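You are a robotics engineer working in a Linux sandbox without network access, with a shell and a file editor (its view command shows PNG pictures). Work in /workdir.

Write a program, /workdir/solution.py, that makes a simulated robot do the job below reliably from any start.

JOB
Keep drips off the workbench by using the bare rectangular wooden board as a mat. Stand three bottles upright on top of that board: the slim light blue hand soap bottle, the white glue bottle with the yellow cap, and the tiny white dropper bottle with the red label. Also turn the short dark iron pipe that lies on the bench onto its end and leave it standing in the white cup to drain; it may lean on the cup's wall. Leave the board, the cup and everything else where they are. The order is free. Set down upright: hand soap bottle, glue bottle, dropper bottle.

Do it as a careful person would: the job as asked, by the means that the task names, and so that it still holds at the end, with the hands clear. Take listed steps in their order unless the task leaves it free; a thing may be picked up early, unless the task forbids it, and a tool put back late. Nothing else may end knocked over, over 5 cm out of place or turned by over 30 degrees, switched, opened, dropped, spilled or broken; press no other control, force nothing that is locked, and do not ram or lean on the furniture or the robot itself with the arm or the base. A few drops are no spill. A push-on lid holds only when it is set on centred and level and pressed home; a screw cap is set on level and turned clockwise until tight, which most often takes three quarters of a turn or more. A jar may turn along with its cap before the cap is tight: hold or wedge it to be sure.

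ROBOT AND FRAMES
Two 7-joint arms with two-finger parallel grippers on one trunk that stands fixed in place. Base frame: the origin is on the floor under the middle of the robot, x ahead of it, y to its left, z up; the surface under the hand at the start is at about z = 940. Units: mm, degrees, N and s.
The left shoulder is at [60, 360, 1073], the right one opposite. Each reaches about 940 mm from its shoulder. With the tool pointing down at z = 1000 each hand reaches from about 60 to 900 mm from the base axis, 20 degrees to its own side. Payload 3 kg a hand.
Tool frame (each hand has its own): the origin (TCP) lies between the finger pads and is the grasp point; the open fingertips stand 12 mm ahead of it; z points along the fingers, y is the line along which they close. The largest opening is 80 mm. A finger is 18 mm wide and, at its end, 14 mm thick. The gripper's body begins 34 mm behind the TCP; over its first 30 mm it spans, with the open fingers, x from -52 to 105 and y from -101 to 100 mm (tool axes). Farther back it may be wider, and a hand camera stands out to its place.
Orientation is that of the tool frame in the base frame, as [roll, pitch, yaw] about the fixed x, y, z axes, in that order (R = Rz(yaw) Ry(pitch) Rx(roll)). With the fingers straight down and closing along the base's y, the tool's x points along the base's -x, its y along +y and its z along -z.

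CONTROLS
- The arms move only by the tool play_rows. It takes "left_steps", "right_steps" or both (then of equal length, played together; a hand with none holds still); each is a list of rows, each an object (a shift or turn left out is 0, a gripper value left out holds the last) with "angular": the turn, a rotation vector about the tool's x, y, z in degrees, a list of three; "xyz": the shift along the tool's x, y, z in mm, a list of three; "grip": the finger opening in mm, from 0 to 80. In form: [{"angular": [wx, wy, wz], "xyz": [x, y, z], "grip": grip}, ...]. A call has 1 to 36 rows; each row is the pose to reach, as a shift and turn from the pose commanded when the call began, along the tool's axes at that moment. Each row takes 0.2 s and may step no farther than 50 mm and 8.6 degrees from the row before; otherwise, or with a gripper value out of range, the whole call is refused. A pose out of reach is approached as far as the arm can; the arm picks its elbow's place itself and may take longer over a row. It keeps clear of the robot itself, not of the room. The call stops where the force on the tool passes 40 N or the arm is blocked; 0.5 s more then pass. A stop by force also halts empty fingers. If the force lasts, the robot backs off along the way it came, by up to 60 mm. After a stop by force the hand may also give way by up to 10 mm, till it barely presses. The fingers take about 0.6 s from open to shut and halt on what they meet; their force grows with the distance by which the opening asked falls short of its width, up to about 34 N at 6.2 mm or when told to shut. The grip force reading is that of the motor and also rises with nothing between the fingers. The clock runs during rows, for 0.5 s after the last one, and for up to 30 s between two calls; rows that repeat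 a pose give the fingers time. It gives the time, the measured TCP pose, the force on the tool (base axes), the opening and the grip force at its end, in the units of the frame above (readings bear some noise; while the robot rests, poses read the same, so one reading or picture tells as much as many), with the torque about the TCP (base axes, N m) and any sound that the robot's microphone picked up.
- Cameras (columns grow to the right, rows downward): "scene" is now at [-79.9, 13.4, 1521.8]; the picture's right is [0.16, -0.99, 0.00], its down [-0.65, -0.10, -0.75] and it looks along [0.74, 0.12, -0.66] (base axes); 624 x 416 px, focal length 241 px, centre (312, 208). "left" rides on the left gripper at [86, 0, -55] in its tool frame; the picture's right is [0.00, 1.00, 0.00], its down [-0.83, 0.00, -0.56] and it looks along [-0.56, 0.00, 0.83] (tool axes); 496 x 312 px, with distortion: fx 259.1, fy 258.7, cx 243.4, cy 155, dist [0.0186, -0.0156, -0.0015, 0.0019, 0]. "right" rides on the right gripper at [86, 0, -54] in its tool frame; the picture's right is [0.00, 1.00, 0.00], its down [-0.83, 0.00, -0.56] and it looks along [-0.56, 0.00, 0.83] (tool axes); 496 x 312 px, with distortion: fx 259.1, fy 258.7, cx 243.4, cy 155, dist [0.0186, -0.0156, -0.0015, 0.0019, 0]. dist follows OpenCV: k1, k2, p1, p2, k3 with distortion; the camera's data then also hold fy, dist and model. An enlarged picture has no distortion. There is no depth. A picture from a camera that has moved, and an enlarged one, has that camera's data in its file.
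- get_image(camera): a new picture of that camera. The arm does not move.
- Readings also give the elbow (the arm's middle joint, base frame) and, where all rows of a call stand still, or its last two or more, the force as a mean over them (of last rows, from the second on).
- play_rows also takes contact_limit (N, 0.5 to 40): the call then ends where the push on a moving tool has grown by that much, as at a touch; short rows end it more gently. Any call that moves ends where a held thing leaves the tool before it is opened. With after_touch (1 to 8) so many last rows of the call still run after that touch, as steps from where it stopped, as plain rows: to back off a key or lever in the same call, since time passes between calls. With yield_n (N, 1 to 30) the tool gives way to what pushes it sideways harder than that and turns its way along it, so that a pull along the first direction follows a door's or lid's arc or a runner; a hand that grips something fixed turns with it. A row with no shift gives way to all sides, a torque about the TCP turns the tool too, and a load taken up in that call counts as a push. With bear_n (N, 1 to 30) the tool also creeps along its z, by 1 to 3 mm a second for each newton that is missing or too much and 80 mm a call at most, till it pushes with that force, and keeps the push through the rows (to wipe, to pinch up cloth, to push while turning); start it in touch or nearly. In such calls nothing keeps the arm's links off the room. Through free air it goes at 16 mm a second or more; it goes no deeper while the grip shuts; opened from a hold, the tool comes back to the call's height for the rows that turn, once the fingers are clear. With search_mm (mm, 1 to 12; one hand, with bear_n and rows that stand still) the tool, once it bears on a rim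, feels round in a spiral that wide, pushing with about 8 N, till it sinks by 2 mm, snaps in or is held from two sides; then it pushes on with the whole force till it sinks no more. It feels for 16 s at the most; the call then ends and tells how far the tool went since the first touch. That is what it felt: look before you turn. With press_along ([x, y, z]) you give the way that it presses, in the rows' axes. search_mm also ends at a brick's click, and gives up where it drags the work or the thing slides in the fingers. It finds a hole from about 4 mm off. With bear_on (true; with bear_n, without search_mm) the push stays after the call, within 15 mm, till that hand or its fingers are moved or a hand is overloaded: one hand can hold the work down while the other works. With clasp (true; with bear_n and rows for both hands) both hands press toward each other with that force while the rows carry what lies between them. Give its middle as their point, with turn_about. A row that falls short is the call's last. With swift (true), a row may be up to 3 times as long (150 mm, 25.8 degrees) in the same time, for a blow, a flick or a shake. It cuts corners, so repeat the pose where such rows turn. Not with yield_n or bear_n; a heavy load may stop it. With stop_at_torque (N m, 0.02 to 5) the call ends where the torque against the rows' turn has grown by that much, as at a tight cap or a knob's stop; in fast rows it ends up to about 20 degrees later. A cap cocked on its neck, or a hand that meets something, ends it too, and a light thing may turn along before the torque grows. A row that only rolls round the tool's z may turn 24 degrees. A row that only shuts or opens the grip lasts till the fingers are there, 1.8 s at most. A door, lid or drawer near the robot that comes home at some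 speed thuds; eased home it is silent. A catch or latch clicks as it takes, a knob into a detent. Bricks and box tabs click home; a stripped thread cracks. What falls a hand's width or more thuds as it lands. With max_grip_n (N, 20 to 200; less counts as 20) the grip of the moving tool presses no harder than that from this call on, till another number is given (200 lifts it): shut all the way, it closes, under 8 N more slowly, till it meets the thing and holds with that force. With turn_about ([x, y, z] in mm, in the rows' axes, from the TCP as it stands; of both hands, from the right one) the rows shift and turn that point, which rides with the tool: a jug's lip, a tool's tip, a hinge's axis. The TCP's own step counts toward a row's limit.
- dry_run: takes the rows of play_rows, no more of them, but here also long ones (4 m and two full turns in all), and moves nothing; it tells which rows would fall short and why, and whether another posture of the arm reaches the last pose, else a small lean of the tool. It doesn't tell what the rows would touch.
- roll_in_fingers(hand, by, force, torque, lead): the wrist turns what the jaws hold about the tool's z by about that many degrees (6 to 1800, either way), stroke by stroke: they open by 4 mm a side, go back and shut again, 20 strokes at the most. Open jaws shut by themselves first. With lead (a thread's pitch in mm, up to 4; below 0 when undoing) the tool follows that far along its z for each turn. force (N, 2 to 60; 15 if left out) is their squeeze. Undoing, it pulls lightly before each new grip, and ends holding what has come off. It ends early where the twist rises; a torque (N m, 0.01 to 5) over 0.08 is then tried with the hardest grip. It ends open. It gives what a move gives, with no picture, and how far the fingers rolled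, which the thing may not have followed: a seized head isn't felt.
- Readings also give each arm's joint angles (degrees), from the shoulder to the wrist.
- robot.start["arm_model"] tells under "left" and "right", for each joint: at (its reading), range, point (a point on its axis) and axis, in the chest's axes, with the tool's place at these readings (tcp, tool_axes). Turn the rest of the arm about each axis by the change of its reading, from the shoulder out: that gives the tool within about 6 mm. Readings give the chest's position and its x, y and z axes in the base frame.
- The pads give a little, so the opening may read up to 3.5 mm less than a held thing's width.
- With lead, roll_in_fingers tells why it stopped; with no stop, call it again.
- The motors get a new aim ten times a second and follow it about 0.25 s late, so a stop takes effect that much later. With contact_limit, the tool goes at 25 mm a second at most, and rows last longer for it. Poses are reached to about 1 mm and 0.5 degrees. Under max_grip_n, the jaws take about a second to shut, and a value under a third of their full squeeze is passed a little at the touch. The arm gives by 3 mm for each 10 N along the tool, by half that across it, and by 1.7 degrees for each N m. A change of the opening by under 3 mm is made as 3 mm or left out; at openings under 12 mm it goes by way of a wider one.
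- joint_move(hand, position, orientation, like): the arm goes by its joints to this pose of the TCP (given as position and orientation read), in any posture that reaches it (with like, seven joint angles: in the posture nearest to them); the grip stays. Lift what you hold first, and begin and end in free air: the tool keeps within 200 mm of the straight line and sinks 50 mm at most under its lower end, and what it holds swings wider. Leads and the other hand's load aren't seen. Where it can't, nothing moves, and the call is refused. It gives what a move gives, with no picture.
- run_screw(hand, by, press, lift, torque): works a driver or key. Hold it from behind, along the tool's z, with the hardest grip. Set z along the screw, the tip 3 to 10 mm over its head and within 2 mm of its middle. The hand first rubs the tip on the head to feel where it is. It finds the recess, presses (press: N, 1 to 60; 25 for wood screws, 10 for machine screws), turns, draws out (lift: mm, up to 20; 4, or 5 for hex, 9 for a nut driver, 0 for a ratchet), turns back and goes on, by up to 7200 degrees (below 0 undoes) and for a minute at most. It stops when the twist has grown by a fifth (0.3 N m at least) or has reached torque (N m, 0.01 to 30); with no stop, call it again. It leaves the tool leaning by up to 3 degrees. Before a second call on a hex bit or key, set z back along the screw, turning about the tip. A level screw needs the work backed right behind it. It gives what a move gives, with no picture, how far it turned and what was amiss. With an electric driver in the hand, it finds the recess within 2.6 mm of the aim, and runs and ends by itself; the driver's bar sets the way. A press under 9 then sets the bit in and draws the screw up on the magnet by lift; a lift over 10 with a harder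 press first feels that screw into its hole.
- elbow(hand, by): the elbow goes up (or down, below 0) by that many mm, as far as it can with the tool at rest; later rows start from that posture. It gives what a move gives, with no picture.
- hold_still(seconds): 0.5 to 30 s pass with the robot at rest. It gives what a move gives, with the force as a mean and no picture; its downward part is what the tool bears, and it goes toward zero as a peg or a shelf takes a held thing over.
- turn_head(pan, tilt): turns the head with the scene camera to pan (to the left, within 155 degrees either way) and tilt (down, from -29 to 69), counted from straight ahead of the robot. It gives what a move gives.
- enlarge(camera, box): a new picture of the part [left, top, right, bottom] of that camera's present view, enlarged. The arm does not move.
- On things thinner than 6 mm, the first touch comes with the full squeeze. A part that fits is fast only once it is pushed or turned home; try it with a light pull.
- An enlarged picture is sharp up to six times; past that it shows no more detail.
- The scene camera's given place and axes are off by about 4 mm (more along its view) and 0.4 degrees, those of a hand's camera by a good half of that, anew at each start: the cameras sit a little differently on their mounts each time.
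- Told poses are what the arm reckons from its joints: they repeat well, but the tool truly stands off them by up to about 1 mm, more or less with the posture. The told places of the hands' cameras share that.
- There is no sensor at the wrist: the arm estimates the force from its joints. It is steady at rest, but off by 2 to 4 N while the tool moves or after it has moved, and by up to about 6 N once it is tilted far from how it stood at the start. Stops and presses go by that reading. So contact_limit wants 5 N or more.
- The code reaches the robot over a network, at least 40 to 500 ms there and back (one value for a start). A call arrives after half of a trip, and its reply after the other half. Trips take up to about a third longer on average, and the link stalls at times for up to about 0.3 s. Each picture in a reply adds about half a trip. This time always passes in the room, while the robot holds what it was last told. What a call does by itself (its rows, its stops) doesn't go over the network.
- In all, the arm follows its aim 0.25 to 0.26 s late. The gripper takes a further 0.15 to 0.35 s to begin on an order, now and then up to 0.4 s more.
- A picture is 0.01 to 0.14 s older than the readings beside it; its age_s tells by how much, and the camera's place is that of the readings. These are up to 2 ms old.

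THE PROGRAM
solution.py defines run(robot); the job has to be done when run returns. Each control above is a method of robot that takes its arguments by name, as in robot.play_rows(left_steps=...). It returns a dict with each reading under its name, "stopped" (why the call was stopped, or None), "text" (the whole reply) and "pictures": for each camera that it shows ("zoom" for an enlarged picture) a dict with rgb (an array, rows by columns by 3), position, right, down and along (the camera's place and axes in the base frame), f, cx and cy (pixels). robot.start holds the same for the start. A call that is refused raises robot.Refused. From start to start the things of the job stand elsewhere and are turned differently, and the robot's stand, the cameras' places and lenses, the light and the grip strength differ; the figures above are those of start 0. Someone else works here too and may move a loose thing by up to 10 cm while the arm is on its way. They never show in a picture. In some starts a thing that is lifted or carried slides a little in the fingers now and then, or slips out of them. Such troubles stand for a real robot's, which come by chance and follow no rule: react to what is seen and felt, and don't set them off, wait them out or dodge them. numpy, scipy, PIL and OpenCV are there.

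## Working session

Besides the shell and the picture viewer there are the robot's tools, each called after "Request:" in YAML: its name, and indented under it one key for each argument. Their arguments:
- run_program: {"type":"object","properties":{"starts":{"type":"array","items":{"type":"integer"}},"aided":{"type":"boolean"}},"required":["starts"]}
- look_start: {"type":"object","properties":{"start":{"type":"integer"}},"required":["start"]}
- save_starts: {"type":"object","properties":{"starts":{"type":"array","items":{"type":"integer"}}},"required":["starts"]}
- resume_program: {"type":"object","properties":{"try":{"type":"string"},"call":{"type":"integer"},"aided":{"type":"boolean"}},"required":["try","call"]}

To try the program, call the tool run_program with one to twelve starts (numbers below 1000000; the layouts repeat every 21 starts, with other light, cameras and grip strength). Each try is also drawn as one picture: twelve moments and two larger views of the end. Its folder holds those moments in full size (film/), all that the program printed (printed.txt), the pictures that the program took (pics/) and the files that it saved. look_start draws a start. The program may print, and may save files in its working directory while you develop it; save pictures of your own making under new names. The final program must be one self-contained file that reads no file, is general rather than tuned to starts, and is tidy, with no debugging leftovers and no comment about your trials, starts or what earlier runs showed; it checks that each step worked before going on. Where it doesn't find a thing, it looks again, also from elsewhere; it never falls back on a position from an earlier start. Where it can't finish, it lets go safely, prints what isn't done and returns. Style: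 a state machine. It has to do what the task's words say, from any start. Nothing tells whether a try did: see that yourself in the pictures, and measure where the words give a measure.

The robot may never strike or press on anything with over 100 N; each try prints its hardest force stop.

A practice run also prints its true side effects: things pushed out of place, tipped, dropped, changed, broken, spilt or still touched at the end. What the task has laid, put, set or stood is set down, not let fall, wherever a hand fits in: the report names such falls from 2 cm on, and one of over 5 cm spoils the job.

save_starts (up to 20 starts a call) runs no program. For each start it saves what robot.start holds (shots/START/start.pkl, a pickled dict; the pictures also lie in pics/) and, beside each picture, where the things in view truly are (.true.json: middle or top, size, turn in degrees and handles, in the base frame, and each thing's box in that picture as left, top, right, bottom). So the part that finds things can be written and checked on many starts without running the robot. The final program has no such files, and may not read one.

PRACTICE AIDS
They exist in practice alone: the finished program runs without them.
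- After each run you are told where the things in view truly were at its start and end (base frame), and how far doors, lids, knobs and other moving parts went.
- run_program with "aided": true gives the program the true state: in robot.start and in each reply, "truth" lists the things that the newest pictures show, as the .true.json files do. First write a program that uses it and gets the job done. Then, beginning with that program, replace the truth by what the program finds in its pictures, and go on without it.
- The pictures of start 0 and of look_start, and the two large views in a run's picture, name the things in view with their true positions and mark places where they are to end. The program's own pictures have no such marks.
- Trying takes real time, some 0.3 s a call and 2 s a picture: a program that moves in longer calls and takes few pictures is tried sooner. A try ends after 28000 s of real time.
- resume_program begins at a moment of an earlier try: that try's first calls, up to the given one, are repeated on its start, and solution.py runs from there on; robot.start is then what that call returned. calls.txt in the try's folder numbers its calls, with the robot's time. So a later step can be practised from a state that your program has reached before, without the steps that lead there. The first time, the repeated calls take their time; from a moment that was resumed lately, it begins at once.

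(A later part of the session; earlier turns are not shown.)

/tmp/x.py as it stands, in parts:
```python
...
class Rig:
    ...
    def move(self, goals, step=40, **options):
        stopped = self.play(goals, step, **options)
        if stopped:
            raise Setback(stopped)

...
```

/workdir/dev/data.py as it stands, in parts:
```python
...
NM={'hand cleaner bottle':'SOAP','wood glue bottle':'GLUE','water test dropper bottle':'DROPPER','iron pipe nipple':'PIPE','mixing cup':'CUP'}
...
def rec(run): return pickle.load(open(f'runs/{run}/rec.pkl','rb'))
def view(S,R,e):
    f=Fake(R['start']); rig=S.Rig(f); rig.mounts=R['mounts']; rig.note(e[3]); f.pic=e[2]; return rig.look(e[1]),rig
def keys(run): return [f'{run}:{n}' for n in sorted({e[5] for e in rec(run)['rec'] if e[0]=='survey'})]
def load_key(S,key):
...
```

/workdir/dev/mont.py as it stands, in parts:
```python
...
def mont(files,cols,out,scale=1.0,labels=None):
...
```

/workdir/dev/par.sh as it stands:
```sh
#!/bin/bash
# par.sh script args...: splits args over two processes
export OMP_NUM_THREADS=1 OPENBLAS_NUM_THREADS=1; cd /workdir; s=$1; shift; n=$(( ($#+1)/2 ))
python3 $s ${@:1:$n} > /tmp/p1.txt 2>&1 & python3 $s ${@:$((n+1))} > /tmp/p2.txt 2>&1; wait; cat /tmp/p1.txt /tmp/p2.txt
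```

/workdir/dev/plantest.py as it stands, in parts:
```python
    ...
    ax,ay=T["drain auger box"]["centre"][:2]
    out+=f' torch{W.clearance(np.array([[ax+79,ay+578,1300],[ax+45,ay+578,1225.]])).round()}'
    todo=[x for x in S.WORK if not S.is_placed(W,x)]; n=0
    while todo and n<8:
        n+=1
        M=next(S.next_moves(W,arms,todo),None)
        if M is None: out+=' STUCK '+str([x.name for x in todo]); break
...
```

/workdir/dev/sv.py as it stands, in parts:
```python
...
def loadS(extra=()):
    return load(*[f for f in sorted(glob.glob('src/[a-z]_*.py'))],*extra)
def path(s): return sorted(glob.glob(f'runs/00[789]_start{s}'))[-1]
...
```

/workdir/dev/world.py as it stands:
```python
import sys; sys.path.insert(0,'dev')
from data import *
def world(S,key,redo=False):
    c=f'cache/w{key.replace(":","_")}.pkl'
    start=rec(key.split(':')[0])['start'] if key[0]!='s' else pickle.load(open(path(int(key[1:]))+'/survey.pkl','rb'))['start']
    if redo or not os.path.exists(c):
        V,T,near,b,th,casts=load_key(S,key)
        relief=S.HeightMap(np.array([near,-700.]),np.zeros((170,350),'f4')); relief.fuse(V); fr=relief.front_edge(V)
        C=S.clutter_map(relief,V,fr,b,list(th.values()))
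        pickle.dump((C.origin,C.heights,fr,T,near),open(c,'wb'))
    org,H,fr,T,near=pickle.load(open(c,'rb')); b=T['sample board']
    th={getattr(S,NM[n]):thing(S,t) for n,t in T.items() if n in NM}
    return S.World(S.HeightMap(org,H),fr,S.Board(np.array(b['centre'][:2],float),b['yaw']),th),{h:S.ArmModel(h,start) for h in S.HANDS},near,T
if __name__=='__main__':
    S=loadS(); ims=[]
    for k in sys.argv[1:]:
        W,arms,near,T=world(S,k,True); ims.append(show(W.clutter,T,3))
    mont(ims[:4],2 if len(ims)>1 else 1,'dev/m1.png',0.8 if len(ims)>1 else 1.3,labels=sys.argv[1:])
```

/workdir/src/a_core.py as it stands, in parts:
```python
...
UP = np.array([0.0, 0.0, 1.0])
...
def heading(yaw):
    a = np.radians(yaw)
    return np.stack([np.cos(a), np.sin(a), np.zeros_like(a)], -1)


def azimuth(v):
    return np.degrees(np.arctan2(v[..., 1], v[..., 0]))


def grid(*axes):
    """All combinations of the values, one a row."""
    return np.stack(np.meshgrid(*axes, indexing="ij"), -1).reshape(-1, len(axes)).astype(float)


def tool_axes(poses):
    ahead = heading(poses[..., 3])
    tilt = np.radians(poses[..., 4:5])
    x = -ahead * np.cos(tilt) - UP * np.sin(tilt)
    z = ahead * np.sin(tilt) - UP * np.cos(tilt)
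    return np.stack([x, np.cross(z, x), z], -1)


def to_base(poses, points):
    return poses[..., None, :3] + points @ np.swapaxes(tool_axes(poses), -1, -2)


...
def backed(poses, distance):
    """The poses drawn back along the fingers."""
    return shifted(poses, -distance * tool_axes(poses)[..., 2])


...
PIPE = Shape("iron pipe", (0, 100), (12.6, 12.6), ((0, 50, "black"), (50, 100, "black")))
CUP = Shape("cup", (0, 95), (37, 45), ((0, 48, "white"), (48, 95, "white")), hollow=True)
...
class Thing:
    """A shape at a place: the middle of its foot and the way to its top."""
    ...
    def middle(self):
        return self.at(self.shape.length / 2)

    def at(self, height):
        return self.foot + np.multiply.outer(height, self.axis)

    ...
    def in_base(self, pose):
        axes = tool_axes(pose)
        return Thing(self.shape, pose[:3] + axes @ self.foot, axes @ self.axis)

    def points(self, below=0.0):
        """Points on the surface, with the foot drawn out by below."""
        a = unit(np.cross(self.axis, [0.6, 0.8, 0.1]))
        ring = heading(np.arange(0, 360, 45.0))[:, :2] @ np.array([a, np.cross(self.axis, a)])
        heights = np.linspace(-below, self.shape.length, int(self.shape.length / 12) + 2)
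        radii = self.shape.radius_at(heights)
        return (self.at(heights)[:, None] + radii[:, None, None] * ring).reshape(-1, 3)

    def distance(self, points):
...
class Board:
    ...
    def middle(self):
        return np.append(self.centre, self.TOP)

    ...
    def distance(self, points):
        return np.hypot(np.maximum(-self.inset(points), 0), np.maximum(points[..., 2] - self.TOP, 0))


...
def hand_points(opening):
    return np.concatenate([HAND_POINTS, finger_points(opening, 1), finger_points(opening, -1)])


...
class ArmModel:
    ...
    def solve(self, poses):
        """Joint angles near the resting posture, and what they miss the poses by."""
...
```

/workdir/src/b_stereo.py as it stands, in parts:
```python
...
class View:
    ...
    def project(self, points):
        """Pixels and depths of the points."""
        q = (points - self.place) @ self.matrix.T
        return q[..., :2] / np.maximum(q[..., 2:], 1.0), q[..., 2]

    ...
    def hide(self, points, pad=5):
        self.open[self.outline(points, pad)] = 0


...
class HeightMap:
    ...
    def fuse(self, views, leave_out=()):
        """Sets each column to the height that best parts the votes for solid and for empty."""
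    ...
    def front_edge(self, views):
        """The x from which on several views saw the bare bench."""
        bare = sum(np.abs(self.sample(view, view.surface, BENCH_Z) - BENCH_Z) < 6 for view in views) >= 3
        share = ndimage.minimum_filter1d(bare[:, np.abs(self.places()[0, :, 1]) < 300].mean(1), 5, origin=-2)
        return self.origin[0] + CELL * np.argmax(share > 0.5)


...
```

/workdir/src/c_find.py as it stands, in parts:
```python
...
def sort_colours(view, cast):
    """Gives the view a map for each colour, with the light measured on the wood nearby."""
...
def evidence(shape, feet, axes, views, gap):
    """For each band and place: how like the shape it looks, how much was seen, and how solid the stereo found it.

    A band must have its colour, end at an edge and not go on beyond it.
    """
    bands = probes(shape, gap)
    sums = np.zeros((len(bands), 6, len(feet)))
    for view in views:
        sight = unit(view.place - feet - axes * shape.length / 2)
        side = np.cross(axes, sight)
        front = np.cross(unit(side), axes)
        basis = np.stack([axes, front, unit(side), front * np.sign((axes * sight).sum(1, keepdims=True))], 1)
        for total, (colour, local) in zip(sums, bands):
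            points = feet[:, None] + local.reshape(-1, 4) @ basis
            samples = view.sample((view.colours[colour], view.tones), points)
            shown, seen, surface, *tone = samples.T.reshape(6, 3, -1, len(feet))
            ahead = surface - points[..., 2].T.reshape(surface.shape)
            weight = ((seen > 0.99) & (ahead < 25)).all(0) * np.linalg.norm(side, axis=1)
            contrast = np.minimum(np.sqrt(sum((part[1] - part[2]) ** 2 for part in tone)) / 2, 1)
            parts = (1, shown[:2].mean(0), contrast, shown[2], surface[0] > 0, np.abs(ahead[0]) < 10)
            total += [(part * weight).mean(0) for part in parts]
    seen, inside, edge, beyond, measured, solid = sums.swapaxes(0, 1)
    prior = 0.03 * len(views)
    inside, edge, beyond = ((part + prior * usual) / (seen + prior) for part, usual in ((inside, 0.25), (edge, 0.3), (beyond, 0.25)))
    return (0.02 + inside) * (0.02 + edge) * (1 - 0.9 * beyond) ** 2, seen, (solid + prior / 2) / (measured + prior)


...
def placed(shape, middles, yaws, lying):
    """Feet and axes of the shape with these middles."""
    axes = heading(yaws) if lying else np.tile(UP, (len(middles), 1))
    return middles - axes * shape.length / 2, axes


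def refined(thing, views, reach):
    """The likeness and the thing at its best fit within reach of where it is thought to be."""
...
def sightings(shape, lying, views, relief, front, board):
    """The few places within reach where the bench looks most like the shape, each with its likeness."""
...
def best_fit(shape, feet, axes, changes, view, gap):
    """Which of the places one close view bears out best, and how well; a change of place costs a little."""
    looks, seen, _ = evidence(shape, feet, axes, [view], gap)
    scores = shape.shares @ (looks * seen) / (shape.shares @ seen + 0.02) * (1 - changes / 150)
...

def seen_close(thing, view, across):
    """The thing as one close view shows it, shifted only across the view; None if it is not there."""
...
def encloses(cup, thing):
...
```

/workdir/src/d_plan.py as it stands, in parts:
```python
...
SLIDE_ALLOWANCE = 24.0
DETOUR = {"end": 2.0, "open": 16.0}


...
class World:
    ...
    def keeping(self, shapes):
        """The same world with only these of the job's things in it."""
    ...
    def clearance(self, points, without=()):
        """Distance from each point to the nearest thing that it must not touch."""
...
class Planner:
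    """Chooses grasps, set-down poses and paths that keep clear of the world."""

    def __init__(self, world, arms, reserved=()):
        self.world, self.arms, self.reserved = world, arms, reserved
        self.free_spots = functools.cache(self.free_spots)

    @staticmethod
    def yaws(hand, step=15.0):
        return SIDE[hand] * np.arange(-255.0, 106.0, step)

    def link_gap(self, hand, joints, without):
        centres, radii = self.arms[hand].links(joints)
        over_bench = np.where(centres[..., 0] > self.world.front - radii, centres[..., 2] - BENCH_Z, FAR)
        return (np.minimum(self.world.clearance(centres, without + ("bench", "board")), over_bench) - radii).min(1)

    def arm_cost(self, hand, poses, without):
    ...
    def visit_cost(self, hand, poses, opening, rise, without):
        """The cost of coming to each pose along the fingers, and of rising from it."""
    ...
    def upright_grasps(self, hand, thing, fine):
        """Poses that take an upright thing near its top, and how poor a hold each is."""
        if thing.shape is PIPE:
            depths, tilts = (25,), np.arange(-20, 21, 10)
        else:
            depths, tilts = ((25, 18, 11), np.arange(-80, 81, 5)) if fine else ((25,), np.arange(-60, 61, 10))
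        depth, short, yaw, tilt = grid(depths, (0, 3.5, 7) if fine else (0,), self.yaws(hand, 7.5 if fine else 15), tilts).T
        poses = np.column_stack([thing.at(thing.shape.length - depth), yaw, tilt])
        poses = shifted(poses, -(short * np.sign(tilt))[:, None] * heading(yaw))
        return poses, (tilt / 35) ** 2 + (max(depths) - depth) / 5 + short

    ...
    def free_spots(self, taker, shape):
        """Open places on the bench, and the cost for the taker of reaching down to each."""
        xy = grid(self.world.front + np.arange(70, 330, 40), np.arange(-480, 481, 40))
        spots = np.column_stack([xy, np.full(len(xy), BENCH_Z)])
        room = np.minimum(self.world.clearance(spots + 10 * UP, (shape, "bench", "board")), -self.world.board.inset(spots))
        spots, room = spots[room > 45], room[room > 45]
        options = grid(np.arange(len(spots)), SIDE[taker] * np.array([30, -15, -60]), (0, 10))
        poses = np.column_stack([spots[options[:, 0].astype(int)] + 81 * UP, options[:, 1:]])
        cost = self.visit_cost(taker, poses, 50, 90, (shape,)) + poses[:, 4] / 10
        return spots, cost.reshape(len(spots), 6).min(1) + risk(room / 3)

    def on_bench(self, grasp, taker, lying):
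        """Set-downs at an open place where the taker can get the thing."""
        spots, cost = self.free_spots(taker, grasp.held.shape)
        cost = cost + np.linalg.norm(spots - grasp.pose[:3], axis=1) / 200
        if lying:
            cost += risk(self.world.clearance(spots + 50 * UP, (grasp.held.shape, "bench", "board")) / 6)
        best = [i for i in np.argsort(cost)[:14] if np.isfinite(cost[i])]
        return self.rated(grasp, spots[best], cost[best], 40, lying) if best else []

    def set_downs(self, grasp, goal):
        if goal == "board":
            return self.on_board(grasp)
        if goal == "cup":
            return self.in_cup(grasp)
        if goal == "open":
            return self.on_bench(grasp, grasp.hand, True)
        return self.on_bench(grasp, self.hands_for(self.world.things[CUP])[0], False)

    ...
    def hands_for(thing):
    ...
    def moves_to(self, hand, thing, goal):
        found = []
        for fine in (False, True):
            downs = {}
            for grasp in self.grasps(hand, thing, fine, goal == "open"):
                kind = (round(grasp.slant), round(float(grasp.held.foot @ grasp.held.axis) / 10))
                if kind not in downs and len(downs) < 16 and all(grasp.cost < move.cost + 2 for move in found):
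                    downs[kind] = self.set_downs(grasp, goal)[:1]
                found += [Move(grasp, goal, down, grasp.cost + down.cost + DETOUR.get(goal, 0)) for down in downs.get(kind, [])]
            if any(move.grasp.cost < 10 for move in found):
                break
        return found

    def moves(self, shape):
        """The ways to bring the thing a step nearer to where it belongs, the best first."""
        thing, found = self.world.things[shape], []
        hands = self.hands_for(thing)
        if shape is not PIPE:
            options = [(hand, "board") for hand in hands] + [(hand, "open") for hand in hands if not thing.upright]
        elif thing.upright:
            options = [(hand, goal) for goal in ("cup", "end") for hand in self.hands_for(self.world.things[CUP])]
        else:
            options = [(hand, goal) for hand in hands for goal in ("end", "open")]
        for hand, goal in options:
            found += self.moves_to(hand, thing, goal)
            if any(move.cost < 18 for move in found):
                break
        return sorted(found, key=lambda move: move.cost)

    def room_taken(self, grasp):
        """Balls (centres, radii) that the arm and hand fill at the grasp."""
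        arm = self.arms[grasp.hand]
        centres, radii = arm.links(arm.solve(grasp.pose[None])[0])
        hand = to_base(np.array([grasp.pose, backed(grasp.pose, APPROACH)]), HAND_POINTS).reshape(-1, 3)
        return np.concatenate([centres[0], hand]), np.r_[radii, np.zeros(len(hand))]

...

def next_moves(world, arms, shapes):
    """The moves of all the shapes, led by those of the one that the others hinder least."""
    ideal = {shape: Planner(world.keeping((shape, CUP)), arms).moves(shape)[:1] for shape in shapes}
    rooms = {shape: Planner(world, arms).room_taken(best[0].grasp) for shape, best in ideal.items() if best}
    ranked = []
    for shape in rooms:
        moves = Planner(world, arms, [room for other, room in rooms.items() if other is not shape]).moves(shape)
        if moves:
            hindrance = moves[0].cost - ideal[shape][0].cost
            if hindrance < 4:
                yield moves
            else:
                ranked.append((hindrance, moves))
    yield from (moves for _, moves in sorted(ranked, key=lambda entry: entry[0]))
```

View /workdir/dev/m1.png

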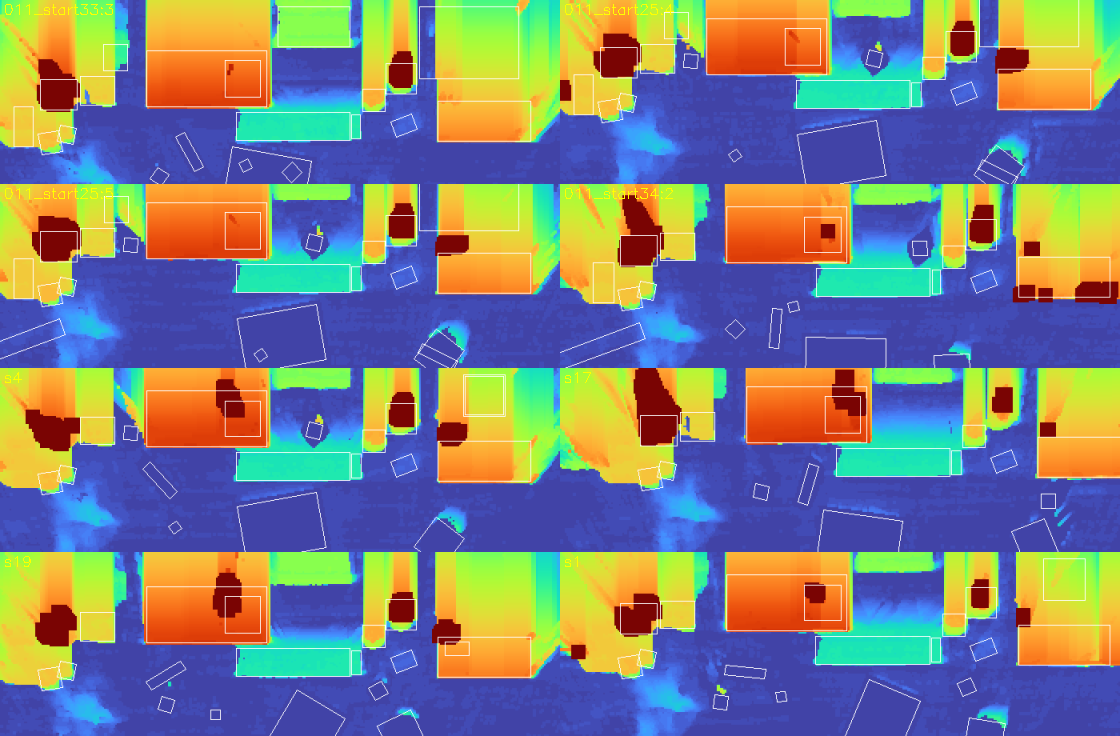

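```bash
cd /workdir; cat > dev/t7.py <<'E'
import sys; sys.path.insert(0,'dev')
from world import *
S=loadS(); np.set_printoptions(precision=0,suppress=True,linewidth=250)
for k in sys.argv[1:]:
  W,arms,near,T=world(S,k); cup=W.things[S.CUP]; out=f'{k} {cup.foot}'
  for depth in (19,22,25):
    best=[]
    for yaw in (0,45,90,135):
        pose=np.r_[cup.at(104-depth),yaw,0]; pts=S.to_base(pose,S.hand_points(32.2))
        best.append((W.clearance(pts,(S.PIPE,S.CUP)).min(),cup.distance(pts).min()))
    out+=f' d{depth} {np.array(best).T.tolist()}'
  print(__import__('re').sub(r'\.\d+','',out))
E
python3 dev/t7.py s12 011_start33:3 s4 s0 s1 s2 s3 s5 s17 s19
```

```text
s12 [ 271. -209.  940.] d19 [[56, 43, 40, 45], [6, 6, 6, 6]] d22 [[56, 43, 40, 45], [5, 5, 5, 5]] d25 [[53, 40, 37, 41], [5, 5, 5, 5]]
011_start33:3 [ 271. -209.  940.] d19 [[41, 29, 28, 43], [6, 6, 6, 6]] d22 [[41, 29, 28, 43], [5, 5, 5, 5]] d25 [[40, 26, 25, 41], [5, 5, 5, 5]]
s4 [ 660. -401.  940.] d19 [[23, 17, 25, 33], [6, 6, 6, 6]] d22 [[21, 15, 25, 33], [5, 5, 5, 5]] d25 [[20, 15, 24, 33], [5, 5, 5, 5]]
s0 [ 657. -300.  940.] d19 [[0, 23, 0, 36], [6, 6, 6, 6]] d22 [[0, 21, 0, 36], [5, 5, 5, 5]] d25 [[0, 19, 0, 36], [5, 5, 5, 5]]
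s1 [ 632. -364.  940.] d19 [[18, 14, 17, 24], [6, 6, 6, 6]] d22 [[17, 13, 14, 24], [5, 5, 5, 5]] d25 [[17, 13, 14, 24], [5, 5, 5, 5]]
s2 [ 709. -371.  940.] d19 [[28, 21, 36, 17], [6, 6, 6, 6]] d22 [[28, 20, 36, 17], [5, 5, 5, 5]] d25 [[26, 19, 36, 17], [5, 5, 5, 5]]
s3 [ 662. -376.  940.] d19 [[22, 18, 0, 15], [6, 6, 6, 6]] d22 [[22, 17, 0, 13], [5, 5, 5, 5]] d25 [[22, 16, 0, 12], [5, 5, 5, 5]]
s5 [ 675. -356.  940.] d19 [[23, 17, 18, 36], [6, 6, 6, 6]] d22 [[21, 16, 16, 35], [5, 5, 5, 5]] d25 [[21, 16, 16, 32], [5, 5, 5, 5]]
s17 [ 701. -491.  940.] d19 [[41, 14, 0, 23], [6, 6, 6, 6]] d22 [[40, 13, 0, 22], [5, 5, 5, 5]] d25 [[39, 12, 0, 21], [5, 5, 5, 5]]
s19 [ 522. -307.  940.] d19 [[33, 19, 14, 6], [6, 6, 6, 6]] d22 [[33, 17, 12, 5], [5, 5, 5, 5]] d25 [[32, 16, 12, 4], [5, 5, 5, 5]]
```

```bash
cd /workdir; cat > dev/t7.py <<'E'
import sys; sys.path.insert(0,'dev')
from world import *
S=loadS(); np.set_printoptions(precision=1,suppress=True,linewidth=250)
W,arms,near,T=world(S,'s12'); cup=W.things[S.CUP]
W.things[S.PIPE]=S.Thing(S.PIPE,np.array([400,-320,940.]))
P=S.Planner(W,arms)
print([(m.grasp.pose,m.grasp.cost,m.down.pose,m.down.cost) for m in sorted(P.moves_to('right',W.things[S.PIPE],'cup'),key=lambda m:m.cost)[:2]])
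for tilt in (0,10,-10):
  poses=np.array([np.r_[cup.at(79),y,tilt] for y in (-45,0,45,90)])
  print(tilt,P.arm_cost('right',poses,(S.PIPE,)),P.visit_cost('right',poses,32.2,130,(S.PIPE,)),arms['right'].solve(poses),[cup.distance(S.to_base(S.backed(poses[0],d),S.hand_points(32.2))).min() for d in (0,35,70)])
print(P.moves(S.PIPE)[0])
E
python3 dev/t7.py
```

```text
[(array([ 400., -320., 1015.,   60.,  -10.]), np.float64(6.409533293396053), array([ 271. , -209. , 1019.5,   30. ,  -10. ]), np.float64(16.857437456216523)), (array([ 400., -320., 1015.,  150.,  -10.]), np.float64(7.3563145804038435), array([ 271. , -209. , 1019.5,   30. ,  -10. ]), np.float64(16.857437456216523))]
0 [5.5 5.5 5.5 5.5] [16.7 16.5 16.7 16.9] (array([[ 32.5, -54.5,   3.3, 170.9,   3. ,  63.6,  78.1],
       [ 32.5, -54.5,   3.3, 170.9,   3. ,  63.6,  33.1],
       [ 32.6, -54.5,   3.3, 170.9,   3. ,  63.6, -11.9],
       [ 32.6, -54.5,   3.3, 170.9,   3. ,  63.6, -56.9]]), array([0., 0., 0., 0.])) [np.float64(5.372134210426566), np.float64(14.361485254001702), np.float64(43.832091653272805)]
10 [ 6. inf inf inf] [18.3  inf  inf  inf] (array([[ 34.5, -55.7,   8. , 171.8,  -3.8,  62.6,  85.8],
       [ 34.3, -62.4,   6.1, 174. ,  -0.8,  58. ,  37.8],
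       [ 32.4, -64.4,   2.7, 174. ,   5.2,  57.1, -13.7],
       [ 31.1, -59.4,  -0.7, 174. ,   9.2,  60.1, -63.6]]), array([ 0. , 25.5, 39.3,  6. ])) [np.float64(4.536249047158911), np.float64(12.28887769031919), np.float64(40.413735761790036)]
-10 [4.9 3.3 2.9 3.8] [17.2 15.3 15.2 16.3] (array([[ 30.6, -52.2,  -1.2, 169.6,   9.5,  65.5,  70.6],
       [ 31.1, -46.8,   1. , 165.6,   6.3,  69.8,  29.1],
       [ 32.4, -45.5,   4.2, 164.6,   1.4,  70.7, -10.5],
       [ 33.8, -49. ,   7. , 167.1,  -2.7,  67.9, -50.7]]), array([0., 0., 0., 0.])) [np.float64(4.536249047158911), np.float64(12.28887769031919), np.float64(40.413735761790036)]
Move(grasp=Grasp(hand='right', pose=array([ 400., -320., 1015.,  -75.,   20.]), held=Thing(shape=Shape(name='iron pipe', heights=(0, 100), radii=(12.6, 12.6), bands=((0, 50, 'black'), (50, 100, 'black')), hollow=False), foot=array([25.7,  0. , 70.5]), axis=array([-0.3, -0. , -0.9])), opening=49.2, cost=np.float64(4.554818837741503)), goal='end', down=SetDown(pose=array([ 400., -280., 1015.,  -75.,   20.]), rise=40, opening=49.2, cost=np.float64(7.385736554517374)), cost=np.float64(13.940555392258876))
```

```bash
cd /workdir; python3 - <<'E'
def sub(f,a,b):
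    s=open(f).read(); assert s.count(a)==1,(f,a,s.count(a)); open(f,'w').write(s.replace(a,b))
def cut(f,a,b,new):
    s=open(f).read(); i=s.index(a); j=s.index(b,i) if b else len(s); open(f,'w').write(s[:i]+new+s[j:])
f='src/d_plan.py'
sub(f,'DETOUR = {"end": 2.0, "open": 16.0}\n','GRASP_DEPTH = 25.0\n')
sub(f,'depths, tilts = (25,), np.arange(-20, 21, 10)','depths, tilts = (GRASP_DEPTH,), np.arange(-20, 21, 10)')
sub(f,'''            depths, tilts = ((25, 18, 11), np.arange(-80, 81, 5)) if fine else ((25,), np.arange(-60, 61, 10))
''','''            depths, tilts = (GRASP_DEPTH,), np.arange(-60, 61, 10)
''')
cut(f,'        if thing.shape is PIPE:\n            depths, tilts','        depth, short','''        if thing.shape is PIPE:
            depths, tilts = [GRASP_DEPTH], np.arange(-20, 21, 10)
        elif fine:
            depths, tilts = GRASP_DEPTH - np.array([0, 7, 14]), np.arange(-80, 81, 5)
        else:
            depths, tilts = [GRASP_DEPTH], np.arange(-60, 61, 10)
''')
sub(f,'(max(depths) - depth) / 5','(GRASP_DEPTH - depth) / 5')
sub(f,'+ 81 * UP, options','+ (shape.length - GRASP_DEPTH) * UP, options')
cut(f,'        return self.on_bench(grasp, self.hands_for','    @staticmethod\n    def hands_for','''        home = self.world.things[CUP] if grasp.held.shape is PIPE else self.world.board
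        return self.on_bench(grasp, self.hands_for(home)[0], False)

''')
sub(f,' + down.cost + DETOUR.get(goal, 0))',' + down.cost)')
cut(f,'    def moves(self, shape):','    def room_taken','''    def moves(self, shape, detour=False):
        """The ways to bring the thing a step nearer to where it belongs, or else to an open place; the best first."""
        thing, found = self.world.things[shape], []
        if detour:
            goal = "end" if thing.upright else "open"
        else:
            goal = "board" if shape is not PIPE else "cup" if thing.upright else "end"
        for hand in self.hands_for(self.world.things[CUP] if goal == "cup" else thing):
            found += self.moves_to(hand, thing, goal)
            if any(move.cost < 22 for move in found):
                break
        return sorted(found, key=lambda move: move.cost)

''')
cut(f,'def next_moves',None,'''def next_moves(world, arms, shapes):
    """Lists of moves, one a thing: first for the things that the others hinder least, at last the detours."""
    ideal = {shape: Planner(world.keeping((shape, CUP)), arms).moves(shape)[:1] for shape in shapes}
    rooms = {shape: Planner(world, arms).room_taken(best[0].grasp) for shape, best in ideal.items() if best}
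    hindered = []
    for shape in rooms:
        moves = Planner(world, arms, [room for other, room in rooms.items() if other is not shape]).moves(shape)
        hindrance = moves[0].cost - ideal[shape][0].cost if moves else np.inf
        if hindrance < 4:
            yield moves
        else:
            hindered.append((hindrance, moves))
    yield from (moves for _, moves in sorted(hindered, key=lambda entry: entry[0]))
    yield from (Planner(world, arms).moves(shape, detour=True) for shape in shapes)

''')
sub('dev/plantest.py','M=next(S.next_moves(W,arms,todo),None)','M=next(filter(None,S.next_moves(W,arms,todo)),None)')
sub('dev/plantest.py',"    out+=f' torch{W.clearance(np.array([[ax+79,ay+578,1300],[ax+45,ay+578,1225.]])).round()}'\n","")
E
timeout 575 dev/par.sh dev/plantest.py 011_start25:5 011_start25:4 s4 011_start33:3 $(for i in 12 0 1 2 3 5 6 7 8 9 10 11 13 14 15 16 17 18 19 20; do echo s$i; done) | sed 's/>board//g'
```

```text
start25:5: glue r 14+3 y180 t-60>-60 h134 q37| hand l 17+3 y-30 t50>50 h78| 11s
start25:4: drop l 2+1 y0 t0>-0 h94| glue r 14+3 y180 t-60>-60 h154 q37| hand l 17+3 y-30 t50>50 h78| 19s
s4: iron>end l 11+11 y42 t25>-65 @632,-196 d495 h91 q44| iron>cup r 2+14 y-0 t0>0 h154| drop l 2+1 y0 t0>-0 h94| glue r 16+3 y188 t-65>-65 h154 q43| hand l 24+3 y-30 t45>45 h78| 36s
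start33:3: hand l 2+4 y0 t0>-0 h94| iron>end l 17+12 y29 t20>-70 @285,243 d138 h54| iron>cup l 5+19 y-30 t-10>-10 h154| 21s
s12: drop l 5+2 y-30 t-10>-10 h94| glue r 6+2 y-60 t10>10 h94| hand l 2+5 y0 t0>-0 h78| iron>end l 18+13 y29 t20>-70 @360,244 d67 h74| iron>cup l 4+18 y30 t0>0 h154| 42s
s0: drop l 2+1 y0 t0>-0 h94| iron>end l 9+6 y-121 t-45>45 @580,124 d146 h46| iron>cup r 3+14 y-45 t0>-0 h154| glue r 2+2 y-0 t10>10 h94| hand l 6+5 y0 t40>40 h94| 31s
s1: iron>end l 20+7 y84 t25>-65 @626,115 d196 h130 q36| iron>cup r 3+14 y-0 t0>-0 h154 q44| drop l 2+1 y-45 t0>-0 h94| glue r 2+1 y-0 t10>10 h94| hand l 3+5 y0 t10>10 h78| 35s
s2: iron>end l 9+5 y-117 t-45>45 @629,125 d64 h46| iron>cup r 3+14 y-0 t0>0 h154| drop l 3+1 y0 t10>10 h94| glue r 2+2 y-0 t10>10 h94| hand l 3+3 y0 t20>20 h94| 31s
s3: iron>end l 9+6 y87 t-45>45 @625,119 d56 h47| iron>cup r 3+14 y-0 t0>0 h154| drop l 3+1 y0 t0>-0 h94| glue r 3+2 y-0 t10>10 h94| hand l 4+3 y15 t20>20 h78| 31s
s5: iron>end l 9+13 y-157 t-45>45 @680,-197 d467 h63| iron>cup r 3+14 y-60 t0>0 h154| drop l 2+1 y0 t10>10 h94| glue r 3+2 y-0 t20>20 h94| hand l 3+3 y0 t40>40 h94| 25s
s6: iron>end l 11+7 y-158 t-45>45 @621,119 d43 h54| iron>cup r 3+14 y-0 t0>0 h154 q44| drop l 2+2 y0 t0>-0 h94| glue r 2+2 y-0 t0>-0 h94| hand l 3+3 y0 t20>20 h94| 38s
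s7: iron>end l 9+9 y-150 t-45>45 @630,164 d122 h94| iron>cup r 5+15 y-0 t10>10 h154| glue r 3+2 y-15 t10>10 h94| hand l 2+2 y0 t10>10 h94| drop l 5+6 y-30 t40>40 h174| 29s
s8: iron>end l 10+5 y-46 t30>-60 @630,115 d55 h47| iron>cup r 3+14 y-0 t0>-0 h154| glue r 2+1 y-0 t0>-0 h94| hand l 2+2 y0 t10>10 h94| drop l 3+4 y0 t30>30 h94| 33s
s9: iron>end l 10+8 y-120 t-35>55 @678,125 d69 h42| iron>cup r 4+15 y15 t10>10 h154| glue r 2+2 y-0 t10>10 h94| hand l 3+4 y-15 t30>30 h94| drop l 5+6 y-45 t50>50 h94 q37| 23s
s10: iron>end l 9+7 y64 t-35>55 @706,-80 d360 h81| iron>cup r 2+14 y-0 t0>0 h154| drop l 12+1 y-15 t25>25 h94| glue r 4+1 y-0 t10>10 h94| hand l 2+3 y0 t10>10 h94| 37s
s11: iron>end l 9+7 y-2 t30>-60 @677,115 d138 h120| iron>cup r 4+15 y15 t10>10 h154| drop l 2+1 y0 t0>-0 h94| glue r 3+2 y-0 t20>20 h94| hand l 9+4 y0 t40>40 h94| 25s
s13: drop l 3+3 y-30 t10>10 h94| glue r 8+4 y150 t-70>-70 h154 q44| hand l 2+6 y0 t10>10 h94| iron>end r 17+8 y-5 t20>-70 @629,-444 d610 h167 q38| iron>cup r 3+14 y60 t0>-0 h154| 36s
s14: iron>end l 9+6 y-12 t30>-60 @629,75 d223 h47| iron>cup r 2+14 y-15 t0>-0 h154| drop l 2+1 y0 t0>-0 h94 q44| glue r 2+2 y-0 t0>-0 h114| hand l 4+3 y0 t40>40 h78| 29s
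s15: iron>end l 9+7 y-65 t-45>45 @663,122 d94 h47 q38| iron>cup r 4+15 y-0 t10>10 h154| drop l 3+2 y-30 t20>20 h94| glue r 3+2 y-15 t-10>-10 h94| hand l 4+3 y-15 t40>40 h78| 30s
s16: iron>end l 9+6 y-92 t-45>45 @627,125 d61 h46| iron>cup r 3+14 y-0 t0>0 h154 q43| drop l 3+1 y0 t10>10 h94| glue r 2+1 y-0 t10>10 h94| hand l 4+5 y0 t30>30 h94| 34s
s17: drop l 2+1 y0 t0>-0 h94| glue r 3+2 y-0 t30>30 h94| hand l 3+5 y0 t20>20 h94| iron>end l 12+14 y-17 t15>-75 @674,-240 d356 h189| iron>cup r 3+14 y30 t0>0 h154| 29s
s18: iron>end l 10+6 y-16 t30>-60 @630,115 d50 h46| iron>cup r 3+14 y-0 t0>0 h154| drop l 3+2 y-15 t0>-0 h94| glue r 4+2 y-0 t10>10 h94| hand l 3+3 y0 t20>20 h78| 36s
s19: drop l 3+1 y-60 t0>-0 h94| glue r 2+1 y-0 t0>-0 h94| hand l 2+4 y0 t0>-0 h78| iron>end l 18+8 y-59 t25>-65 @484,164 d222 h114| iron>cup r 5+14 y-0 t0>0 h154| 34s
s20: iron>end l 9+6 y-28 t30>-60 @677,75 d74 h46| iron>cup r 4+14 y-0 t0>-0 h154 q43| glue r 2+1 y-0 t10>10 h94| hand l 3+2 y0 t30>30 h94| drop l 6+8 y-45 t40>40 h174 q37| 28s
```

```bash
cd /workdir; sed -i 's|np.linalg.norm(spots - grasp.pose\[:3\], axis=1) / 200|np.linalg.norm(spots - grasp.pose[:3], axis=1) / 100|' src/d_plan.py
cat > dev/t7.py <<'E'
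import sys; sys.path.insert(0,'dev')
from data import *
S=loadS(); np.set_printoptions(precision=2,suppress=True,linewidth=250)
for k in sys.argv[1:]:
    V,T,near,b,th,casts=load_key(S,k); tr=th[S.GLUE]; sc,t=S.refined(tr,V,6)
    looks,seen,solid=S.evidence(S.GLUE,t.foot[None],t.axis[None],V,4.0)
    print(k,f'{sc:.2f}',t.foot-tr.foot,looks.T[0],seen.T[0],solid.T[0],flush=True)
E
dev/par.sh dev/t7.py 011_start34:{1,2,3,4,5,6,7,8} s13 s4 011_start25:{4,5} s0 s1; python3 dev/crops.py 011_start34:1,GLUE,t 011_start34:3,GLUE,t s13,GLUE,t s4,GLUE,t
```

```text
011_start34:1 0.18 [-2.75 -0.75  0.  ] [0.05 0.05 0.41 0.86] [ 0.    0.   13.25 11.63] [0.5  0.5  0.73 0.79]
011_start34:2 0.19 [-1.    0.25  0.  ] [0.04 0.05 0.5  0.89] [ 0.23  0.   13.05 12.89] [0.43 0.5  0.75 0.93]
011_start34:3 0.20 [-2.   -0.38  0.  ] [0.05 0.05 0.45 0.89] [ 0.    0.   13.17 11.83] [0.5  0.5  0.8  0.84]
011_start34:4 0.20 [-2.75  0.    0.  ] [0.05 0.05 0.48 0.9 ] [ 0.12  0.   12.96 13.31] [0.5  0.5  0.76 0.93]
011_start34:5 0.20 [-2.75  0.38  0.  ] [0.05 0.05 0.49 0.89] [ 0.    0.   13.64 11.96] [0.5  0.5  0.76 0.79]
011_start34:6 0.19 [-0.62  0.    0.  ] [0.04 0.05 0.53 0.84] [ 0.55  0.21 13.25 13.22] [0.45 0.39 0.68 0.89]
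011_start34:7 0.19 [ 1.   -1.38  0.  ] [0.04 0.11 0.43 0.73] [ 0.54  0.45 12.94 11.56] [0.28 0.51 0.78 0.78]
011_start34:8 0.20 [1.25 0.   0.  ] [0.03 0.13 0.53 0.77] [ 1.44  0.22 13.74 13.35] [0.21 0.38 0.69 0.84]
s13 0.21 [-2.    2.62  0.  ] [0.05 0.05 0.56 0.86] [ 0.    0.23 13.72 10.99] [0.5  0.5  0.77 0.86]
s4 0.30 [-0.75  0.75  0.  ] [0.05 0.35 0.56 0.85] [ 0.   0.8 11.7  8.7] [0.5  0.5  0.84 0.86]
011_start25:4 0.25 [-1.38  0.    0.  ] [0.05 0.22 0.47 0.89] [ 0.    0.4  12.58  9.15] [0.5  0.51 0.78 0.78]
011_start25:5 0.22 [-2.38  0.75  0.  ] [0.05 0.14 0.45 0.89] [ 0.    0.21 12.48  9.04] [0.5  0.39 0.7  0.83]
s0 0.45 [-2.   -0.62  0.  ] [0.59 0.36 0.5  0.73] [3.76 3.14 3.   3.63] [0.73 0.9  0.64 0.8 ]
s1 0.66 [ 1.38 -1.38  0.  ] [0.74 0.64 0.77 0.86] [10.2   9.4   8.69  7.74] [0.86 0.91 0.66 0.79]
```

View /workdir/dev/m1.png

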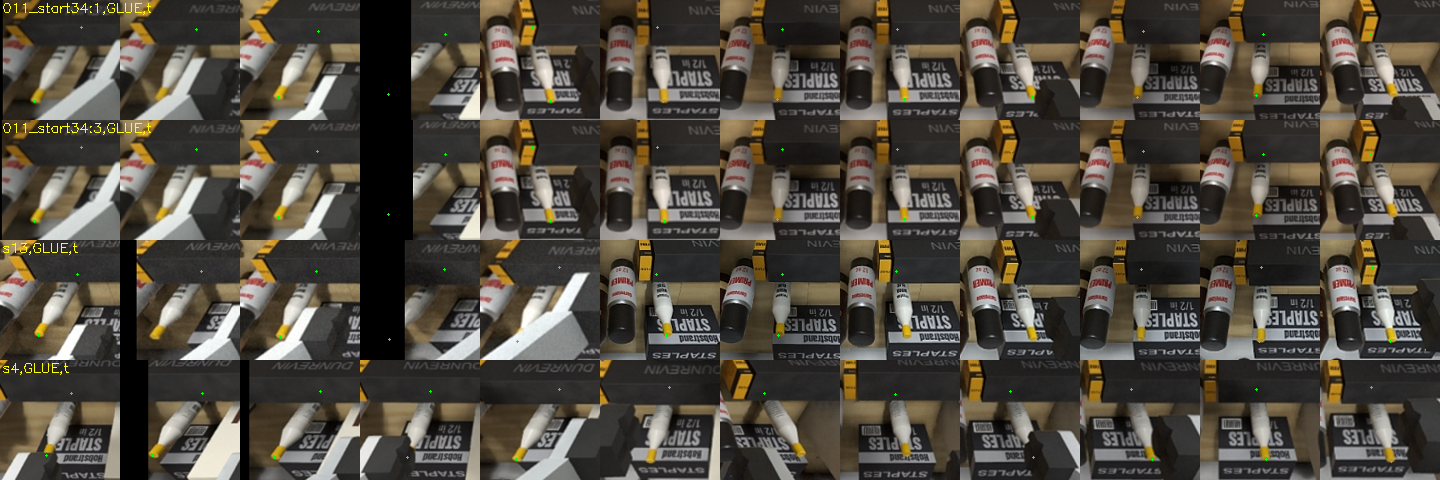

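```bash
cd /workdir; sed -i 's|((inside, 0.25), (edge, 0.3), (beyond, 0.25))|((inside, 0.4), (edge, 0.45), (beyond, 0.2))|' src/c_find.py
cat > dev/findtest.py <<'E'
import sys; sys.path.insert(0,'dev')
from data import *
S=loadS(); np.set_printoptions(precision=1,suppress=True)
for s in sys.argv[1:]:
    V,T,near,b,th,casts=load_key(S,s); ax,ay=T["drain auger box"]["centre"][:2]
    M=S.HeightMap(np.array([near,-700.]),np.zeros((170,350),'f4')); M.fuse(V); fr=M.front_edge(V)
    for sh in (S.SOAP,S.GLUE,S.DROPPER,S.PIPE,S.CUP):
        tr=th[sh]
        F=sorted([f for ly in ((False,True) if sh is not S.CUP else (False,)) for f in S.sightings(sh,ly,V,M,fr,b)],key=lambda f:-f[0])
        good=[f for f in F if np.linalg.norm(f[1].middle-tr.middle)<12]
        bad=[f for f in F if all(t.distance(f[1].middle)>8 for t in th.values()) and (sh is S.CUP or np.linalg.norm((f[1].middle-th[S.CUP].middle)[:2])>50)]
        if not(sh is S.PIPE and S.encloses(th[S.CUP],tr)): print(s,sh.name[:4],'U' if tr.upright else 'L','true',f'{100*good[0][0]:.0f}' if good else 0,f'e{np.linalg.norm(good[0][1].middle-tr.middle):.0f}' if good else '')
        for f in bad: print(s,sh.name[:4],'U' if f[1].upright else 'L','false',f'{100*f[0]:.0f}',f'{f[1].middle[0]-ax+801:.0f},{f[1].middle[1]-ay-36:.0f}',flush=True)
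E
cat > dev/findsum.py <<'E'
import sys,collections
D=collections.defaultdict(list)
for l in open(sys.argv[1]):
    t=l.split()
    if len(t)<5 or t[3] not in('true','false'): print(l.rstrip()); continue
    D[t[1],t[2],t[3]].append((int(t[4]),t[0].replace('_start','/'),' '.join(t[5:])))
for k in sorted(D):
    v=sorted(D[k],reverse=k[2]=='false'); print(*k,len(v),'|'.join(f'{a} {b} {c}' for a,b,c in v[:4]))
E
ls cache | grep '^z0' | sed 's/^z//; s/.pkl//' | tr '\n' ' '
```

```text
0 010_start0_1 010_start0_2 010_start0_3 010_start0_4 010_start0_5 010_start0_6 010_start0_7 010_start0_8 010_start0_9 010_start4_1 010_start4_2 010_start4_3 010_start4_4 010_start4_5 010_start4_6 010_start4_7 010_start4_8 011_start25_4 011_start25_5 011_start33_3 011_start34_1 011_start34_2 011_start34_3 011_start34_4 011_start34_5 011_start34_6 011_start34_7 011_start34_8 
```

```bash
cd /workdir; K="$(for i in $(seq 0 20); do echo s$i; done) 010_start0:{2,4,6,8,9} 010_start4:{2,4,6,8} 011_start25:{4,5} 011_start33:3 011_start34:{1,2,6,8}"; K=$(eval echo $K); echo $K > /tmp/keys; time timeout 575 dev/par.sh dev/findtest.py $K > /tmp/ft.txt; python3 dev/findsum.py /tmp/ft.txt
```

```text
cup U false 92 55 s9 677,-337|54 s16 641,-416|50 s6 625,-412|50 s5 580,-307
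cup U true 37 27 011/33:3 e2|28 s15 e7|31 s12 e5|32 s17 e3
drop L false 105 28 s20 744,530|28 s1 741,530|26 s4 745,533|26 011/34:2 743,532
drop U false 26 16 s8 937,317|16 s20 907,-257|14 s3 720,542|14 s18 716,539
drop U true 37 26 s12 e5|39 s10 e2|49 s6 e3|50 s14 e1
glue L false 111 17 s17 734,-448|16 s17 675,-408|16 s16 733,522|16 010/4:6 736,524
glue U false 74 14 s6 845,621|14 s6 753,579|14 s19 751,583|14 011/33:3 752,576
glue U true 37 24 011/34:6 e2|26 011/34:8 e0|27 011/34:1 e4|27 011/34:2 e1
hand L false 108 15 010/4:6 906,400|14 011/25:5 906,402|14 011/25:4 906,401|14 010/4:4 907,399
hand U false 58 13 010/4:8 750,576|13 010/0:9 757,589|12 s5 825,327|12 011/33:3 857,-226
hand U true 37 26 s11 e2|34 010/0:2 e2|34 s14 e2|36 010/0:4 e3
iron L false 80 35 s8 815,91|34 s14 816,95|34 010/0:9 804,93|34 010/0:6 805,92
iron L true 31 58 s19 e3|60 s11 e3|60 s16 e2|61 s15 e3
iron U false 110 30 s9 755,556|30 011/25:4 755,558|30 010/0:8 763,570|29 s20 755,557
iron U true 1 51 010/4:2 e2
real	5m14.719s
user	9m58.399s
sys	0m1.944s
```

```bash
cd /workdir; grep cup /tmp/ft.txt | awk '$4=="true"{t=$5; next} $5!=t{print $1,$5,$6,"true",t}' | sort -k2 -n -r | head -5
cat > dev/looktest.py <<'E'
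import sys; sys.path.insert(0,'dev')
from data import *
S=loadS(); np.set_printoptions(precision=1,suppress=True); ims=[]
def score(thing,v,across):
    along=np.cross(across,S.UP); tr=S.grid(np.arange(-42,43,3),np.arange(-42,43,3),[0]); mid=thing.middle+tr[:,:2]@np.array([across,along])
    feet,axes=S.placed(thing.shape,mid,S.azimuth(thing.axis)+tr[:,2],not thing.upright)
    i,sc=S.best_fit(thing.shape,feet,axes,np.hypot(*tr.T[:2]),v,3.5); return sc,tr[i,:2]
for run in sys.argv[1:]:
    R=rec(run); E=R['rec']
    for i,e in enumerate(E):
        cup=e[0]=='inspect' and len(e)>6 and e[6][1]=='cup'
        if e[0]!='align' and not cup: continue
        v,rig=view(S,R,e); S.sort_colours(v,R['casts'][e[1]]); pose=rig.poses[e[1]]
        th=[thing(S,t) for n,t in e[4].items() if n in NM and (n=='mixing cup')==cup]
        if cup: v.hide(S.Thing(S.PIPE,e[6][2],e[6][3]).in_base(pose).points(24))
        ahead=S.backed(pose,-70)[:3]; tr=min(th,key=lambda t:t.distance(ahead))
        ac=S.tool_axes(pose)[:,1]; al=np.cross(ac,S.UP); f=lambda d: score(S.Thing(tr.shape,tr.foot+d,tr.axis),v,ac)
        sc,off=f(0); t=S.seen_close(S.Thing(tr.shape,tr.foot+3*ac+3*al,tr.axis),v,ac)
        bad=[f(d*S.heading(a+S.azimuth(ac))) for d in (25,50,90) for a in np.arange(0,360,45.)]
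        bad=[b[0] for b in bad if np.hypot(*b[1])<13]
        print(run[4:],tr.shape.name[:4],f'tilt {pose[4]:.0f} score {sc:.2f}',off,'NONE' if t is None else f'err {(t.middle-tr.middle)@ac:.1f}','bad',np.round(np.array(bad)*100))
        if t is None or cup:
            im=v.rgb[...,::-1].copy(); im[v.open==0]//=2
            for q in v.project(tr.points())[0]: cv2.circle(im,tuple(np.rint(q).astype(int)),1,(0,255,0),-1)
            ims.append(im)
mont(ims[:9],3,'dev/m1.png',1)
E
export OMP_NUM_THREADS=1 OPENBLAS_NUM_THREADS=1; python3 dev/looktest.py 011_start{22,25,33,34}
```

```text
s19 21 882,252 true 46
s16 21 720,525 true 54
s5 20 722,523 true 50
s11 20 721,526 true 41
011_start34:8 20 721,524 true 46
start22 iron tilt -25 score 0.42 [ 0. -3.] err 0.0 bad [26.  5.]
start22 drop tilt -0 score 0.79 [0. 0.] err 0.5 bad [2.]
start22 iron tilt 30 score 0.75 [0. 0.] err -1.0 bad [42. 30.]
start22 iron tilt -45 score 0.89 [ 0. -3.] err 0.5 bad [35.]
start22 iron tilt -45 score 0.88 [0. 0.] err -0.0 bad []
start22 iron tilt -25 score 0.44 [0. 3.] err 0.5 bad [24. 12.]
start22 iron tilt 0 score 0.70 [0. 0.] err 0.0 bad []
start22 cup tilt 0 score 0.25 [ 3. -3.] NONE bad [20.]
start22 glue tilt -0 score 0.72 [0. 0.] err 0.5 bad []
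start22 glue tilt 15 score 0.06 [-39. -42.] NONE bad [14.]
start22 glue tilt 10 score 0.06 [ 0. 39.] NONE bad [12. 14.]
start22 hand tilt 10 score 0.78 [0. 0.] err 0.5 bad []
start25 iron tilt 25 score 0.74 [0. 0.] err -0.5 bad [38. 19.]
start25 iron tilt 20 score 0.58 [0. 0.] err -0.0 bad [40.]
start25 iron tilt 10 score 0.88 [0. 0.] err -0.0 bad []
start25 cup tilt 10 score 0.42 [0. 0.] err 0.5 bad []
start25 drop tilt -0 score 0.81 [0. 0.] err 0.5 bad []
start25 glue tilt 55 score 0.56 [  0. -15.] NONE bad [58.]
start25 glue tilt 60 score 0.55 [  0. -15.] NONE bad [58. 26.  5.]
start33 glue tilt 10 score 0.69 [0. 0.] err 1.0 bad []
start33 drop tilt 0 score 0.62 [0. 9.] err 0.5 bad []
start33 iron tilt 0 score 0.92 [0. 0.] err 1.5 bad []
start33 iron tilt -25 score 0.63 [0. 3.] err 0.0 bad []
start34 drop tilt 10 score 0.64 [0. 3.] err -0.5 bad [62.]
start34 drop tilt 30 score 0.61 [0. 6.] err -0.5 bad [65. 62.  5.]
start34 hand tilt 10 score 0.73 [0. 0.] err -0.5 bad [18. 21. 18.]
start34 glue tilt -60 score 0.55 [ 0. -3.] err -0.5 bad [23.]
start34 hand tilt 10 score 0.68 [0. 0.] err -1.0 bad [19. 14.]
start34 iron tilt 15 score 0.82 [ 0. -3.] err -1.0 bad [ 1. 28.  5.  5.]
start34 iron tilt 10 score 0.78 [3. 0.] err 1.0 bad [39.]
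start34 cup tilt 10 score 0.26 [-18. -18.] NONE bad [29. 25. 18. 20.]
```

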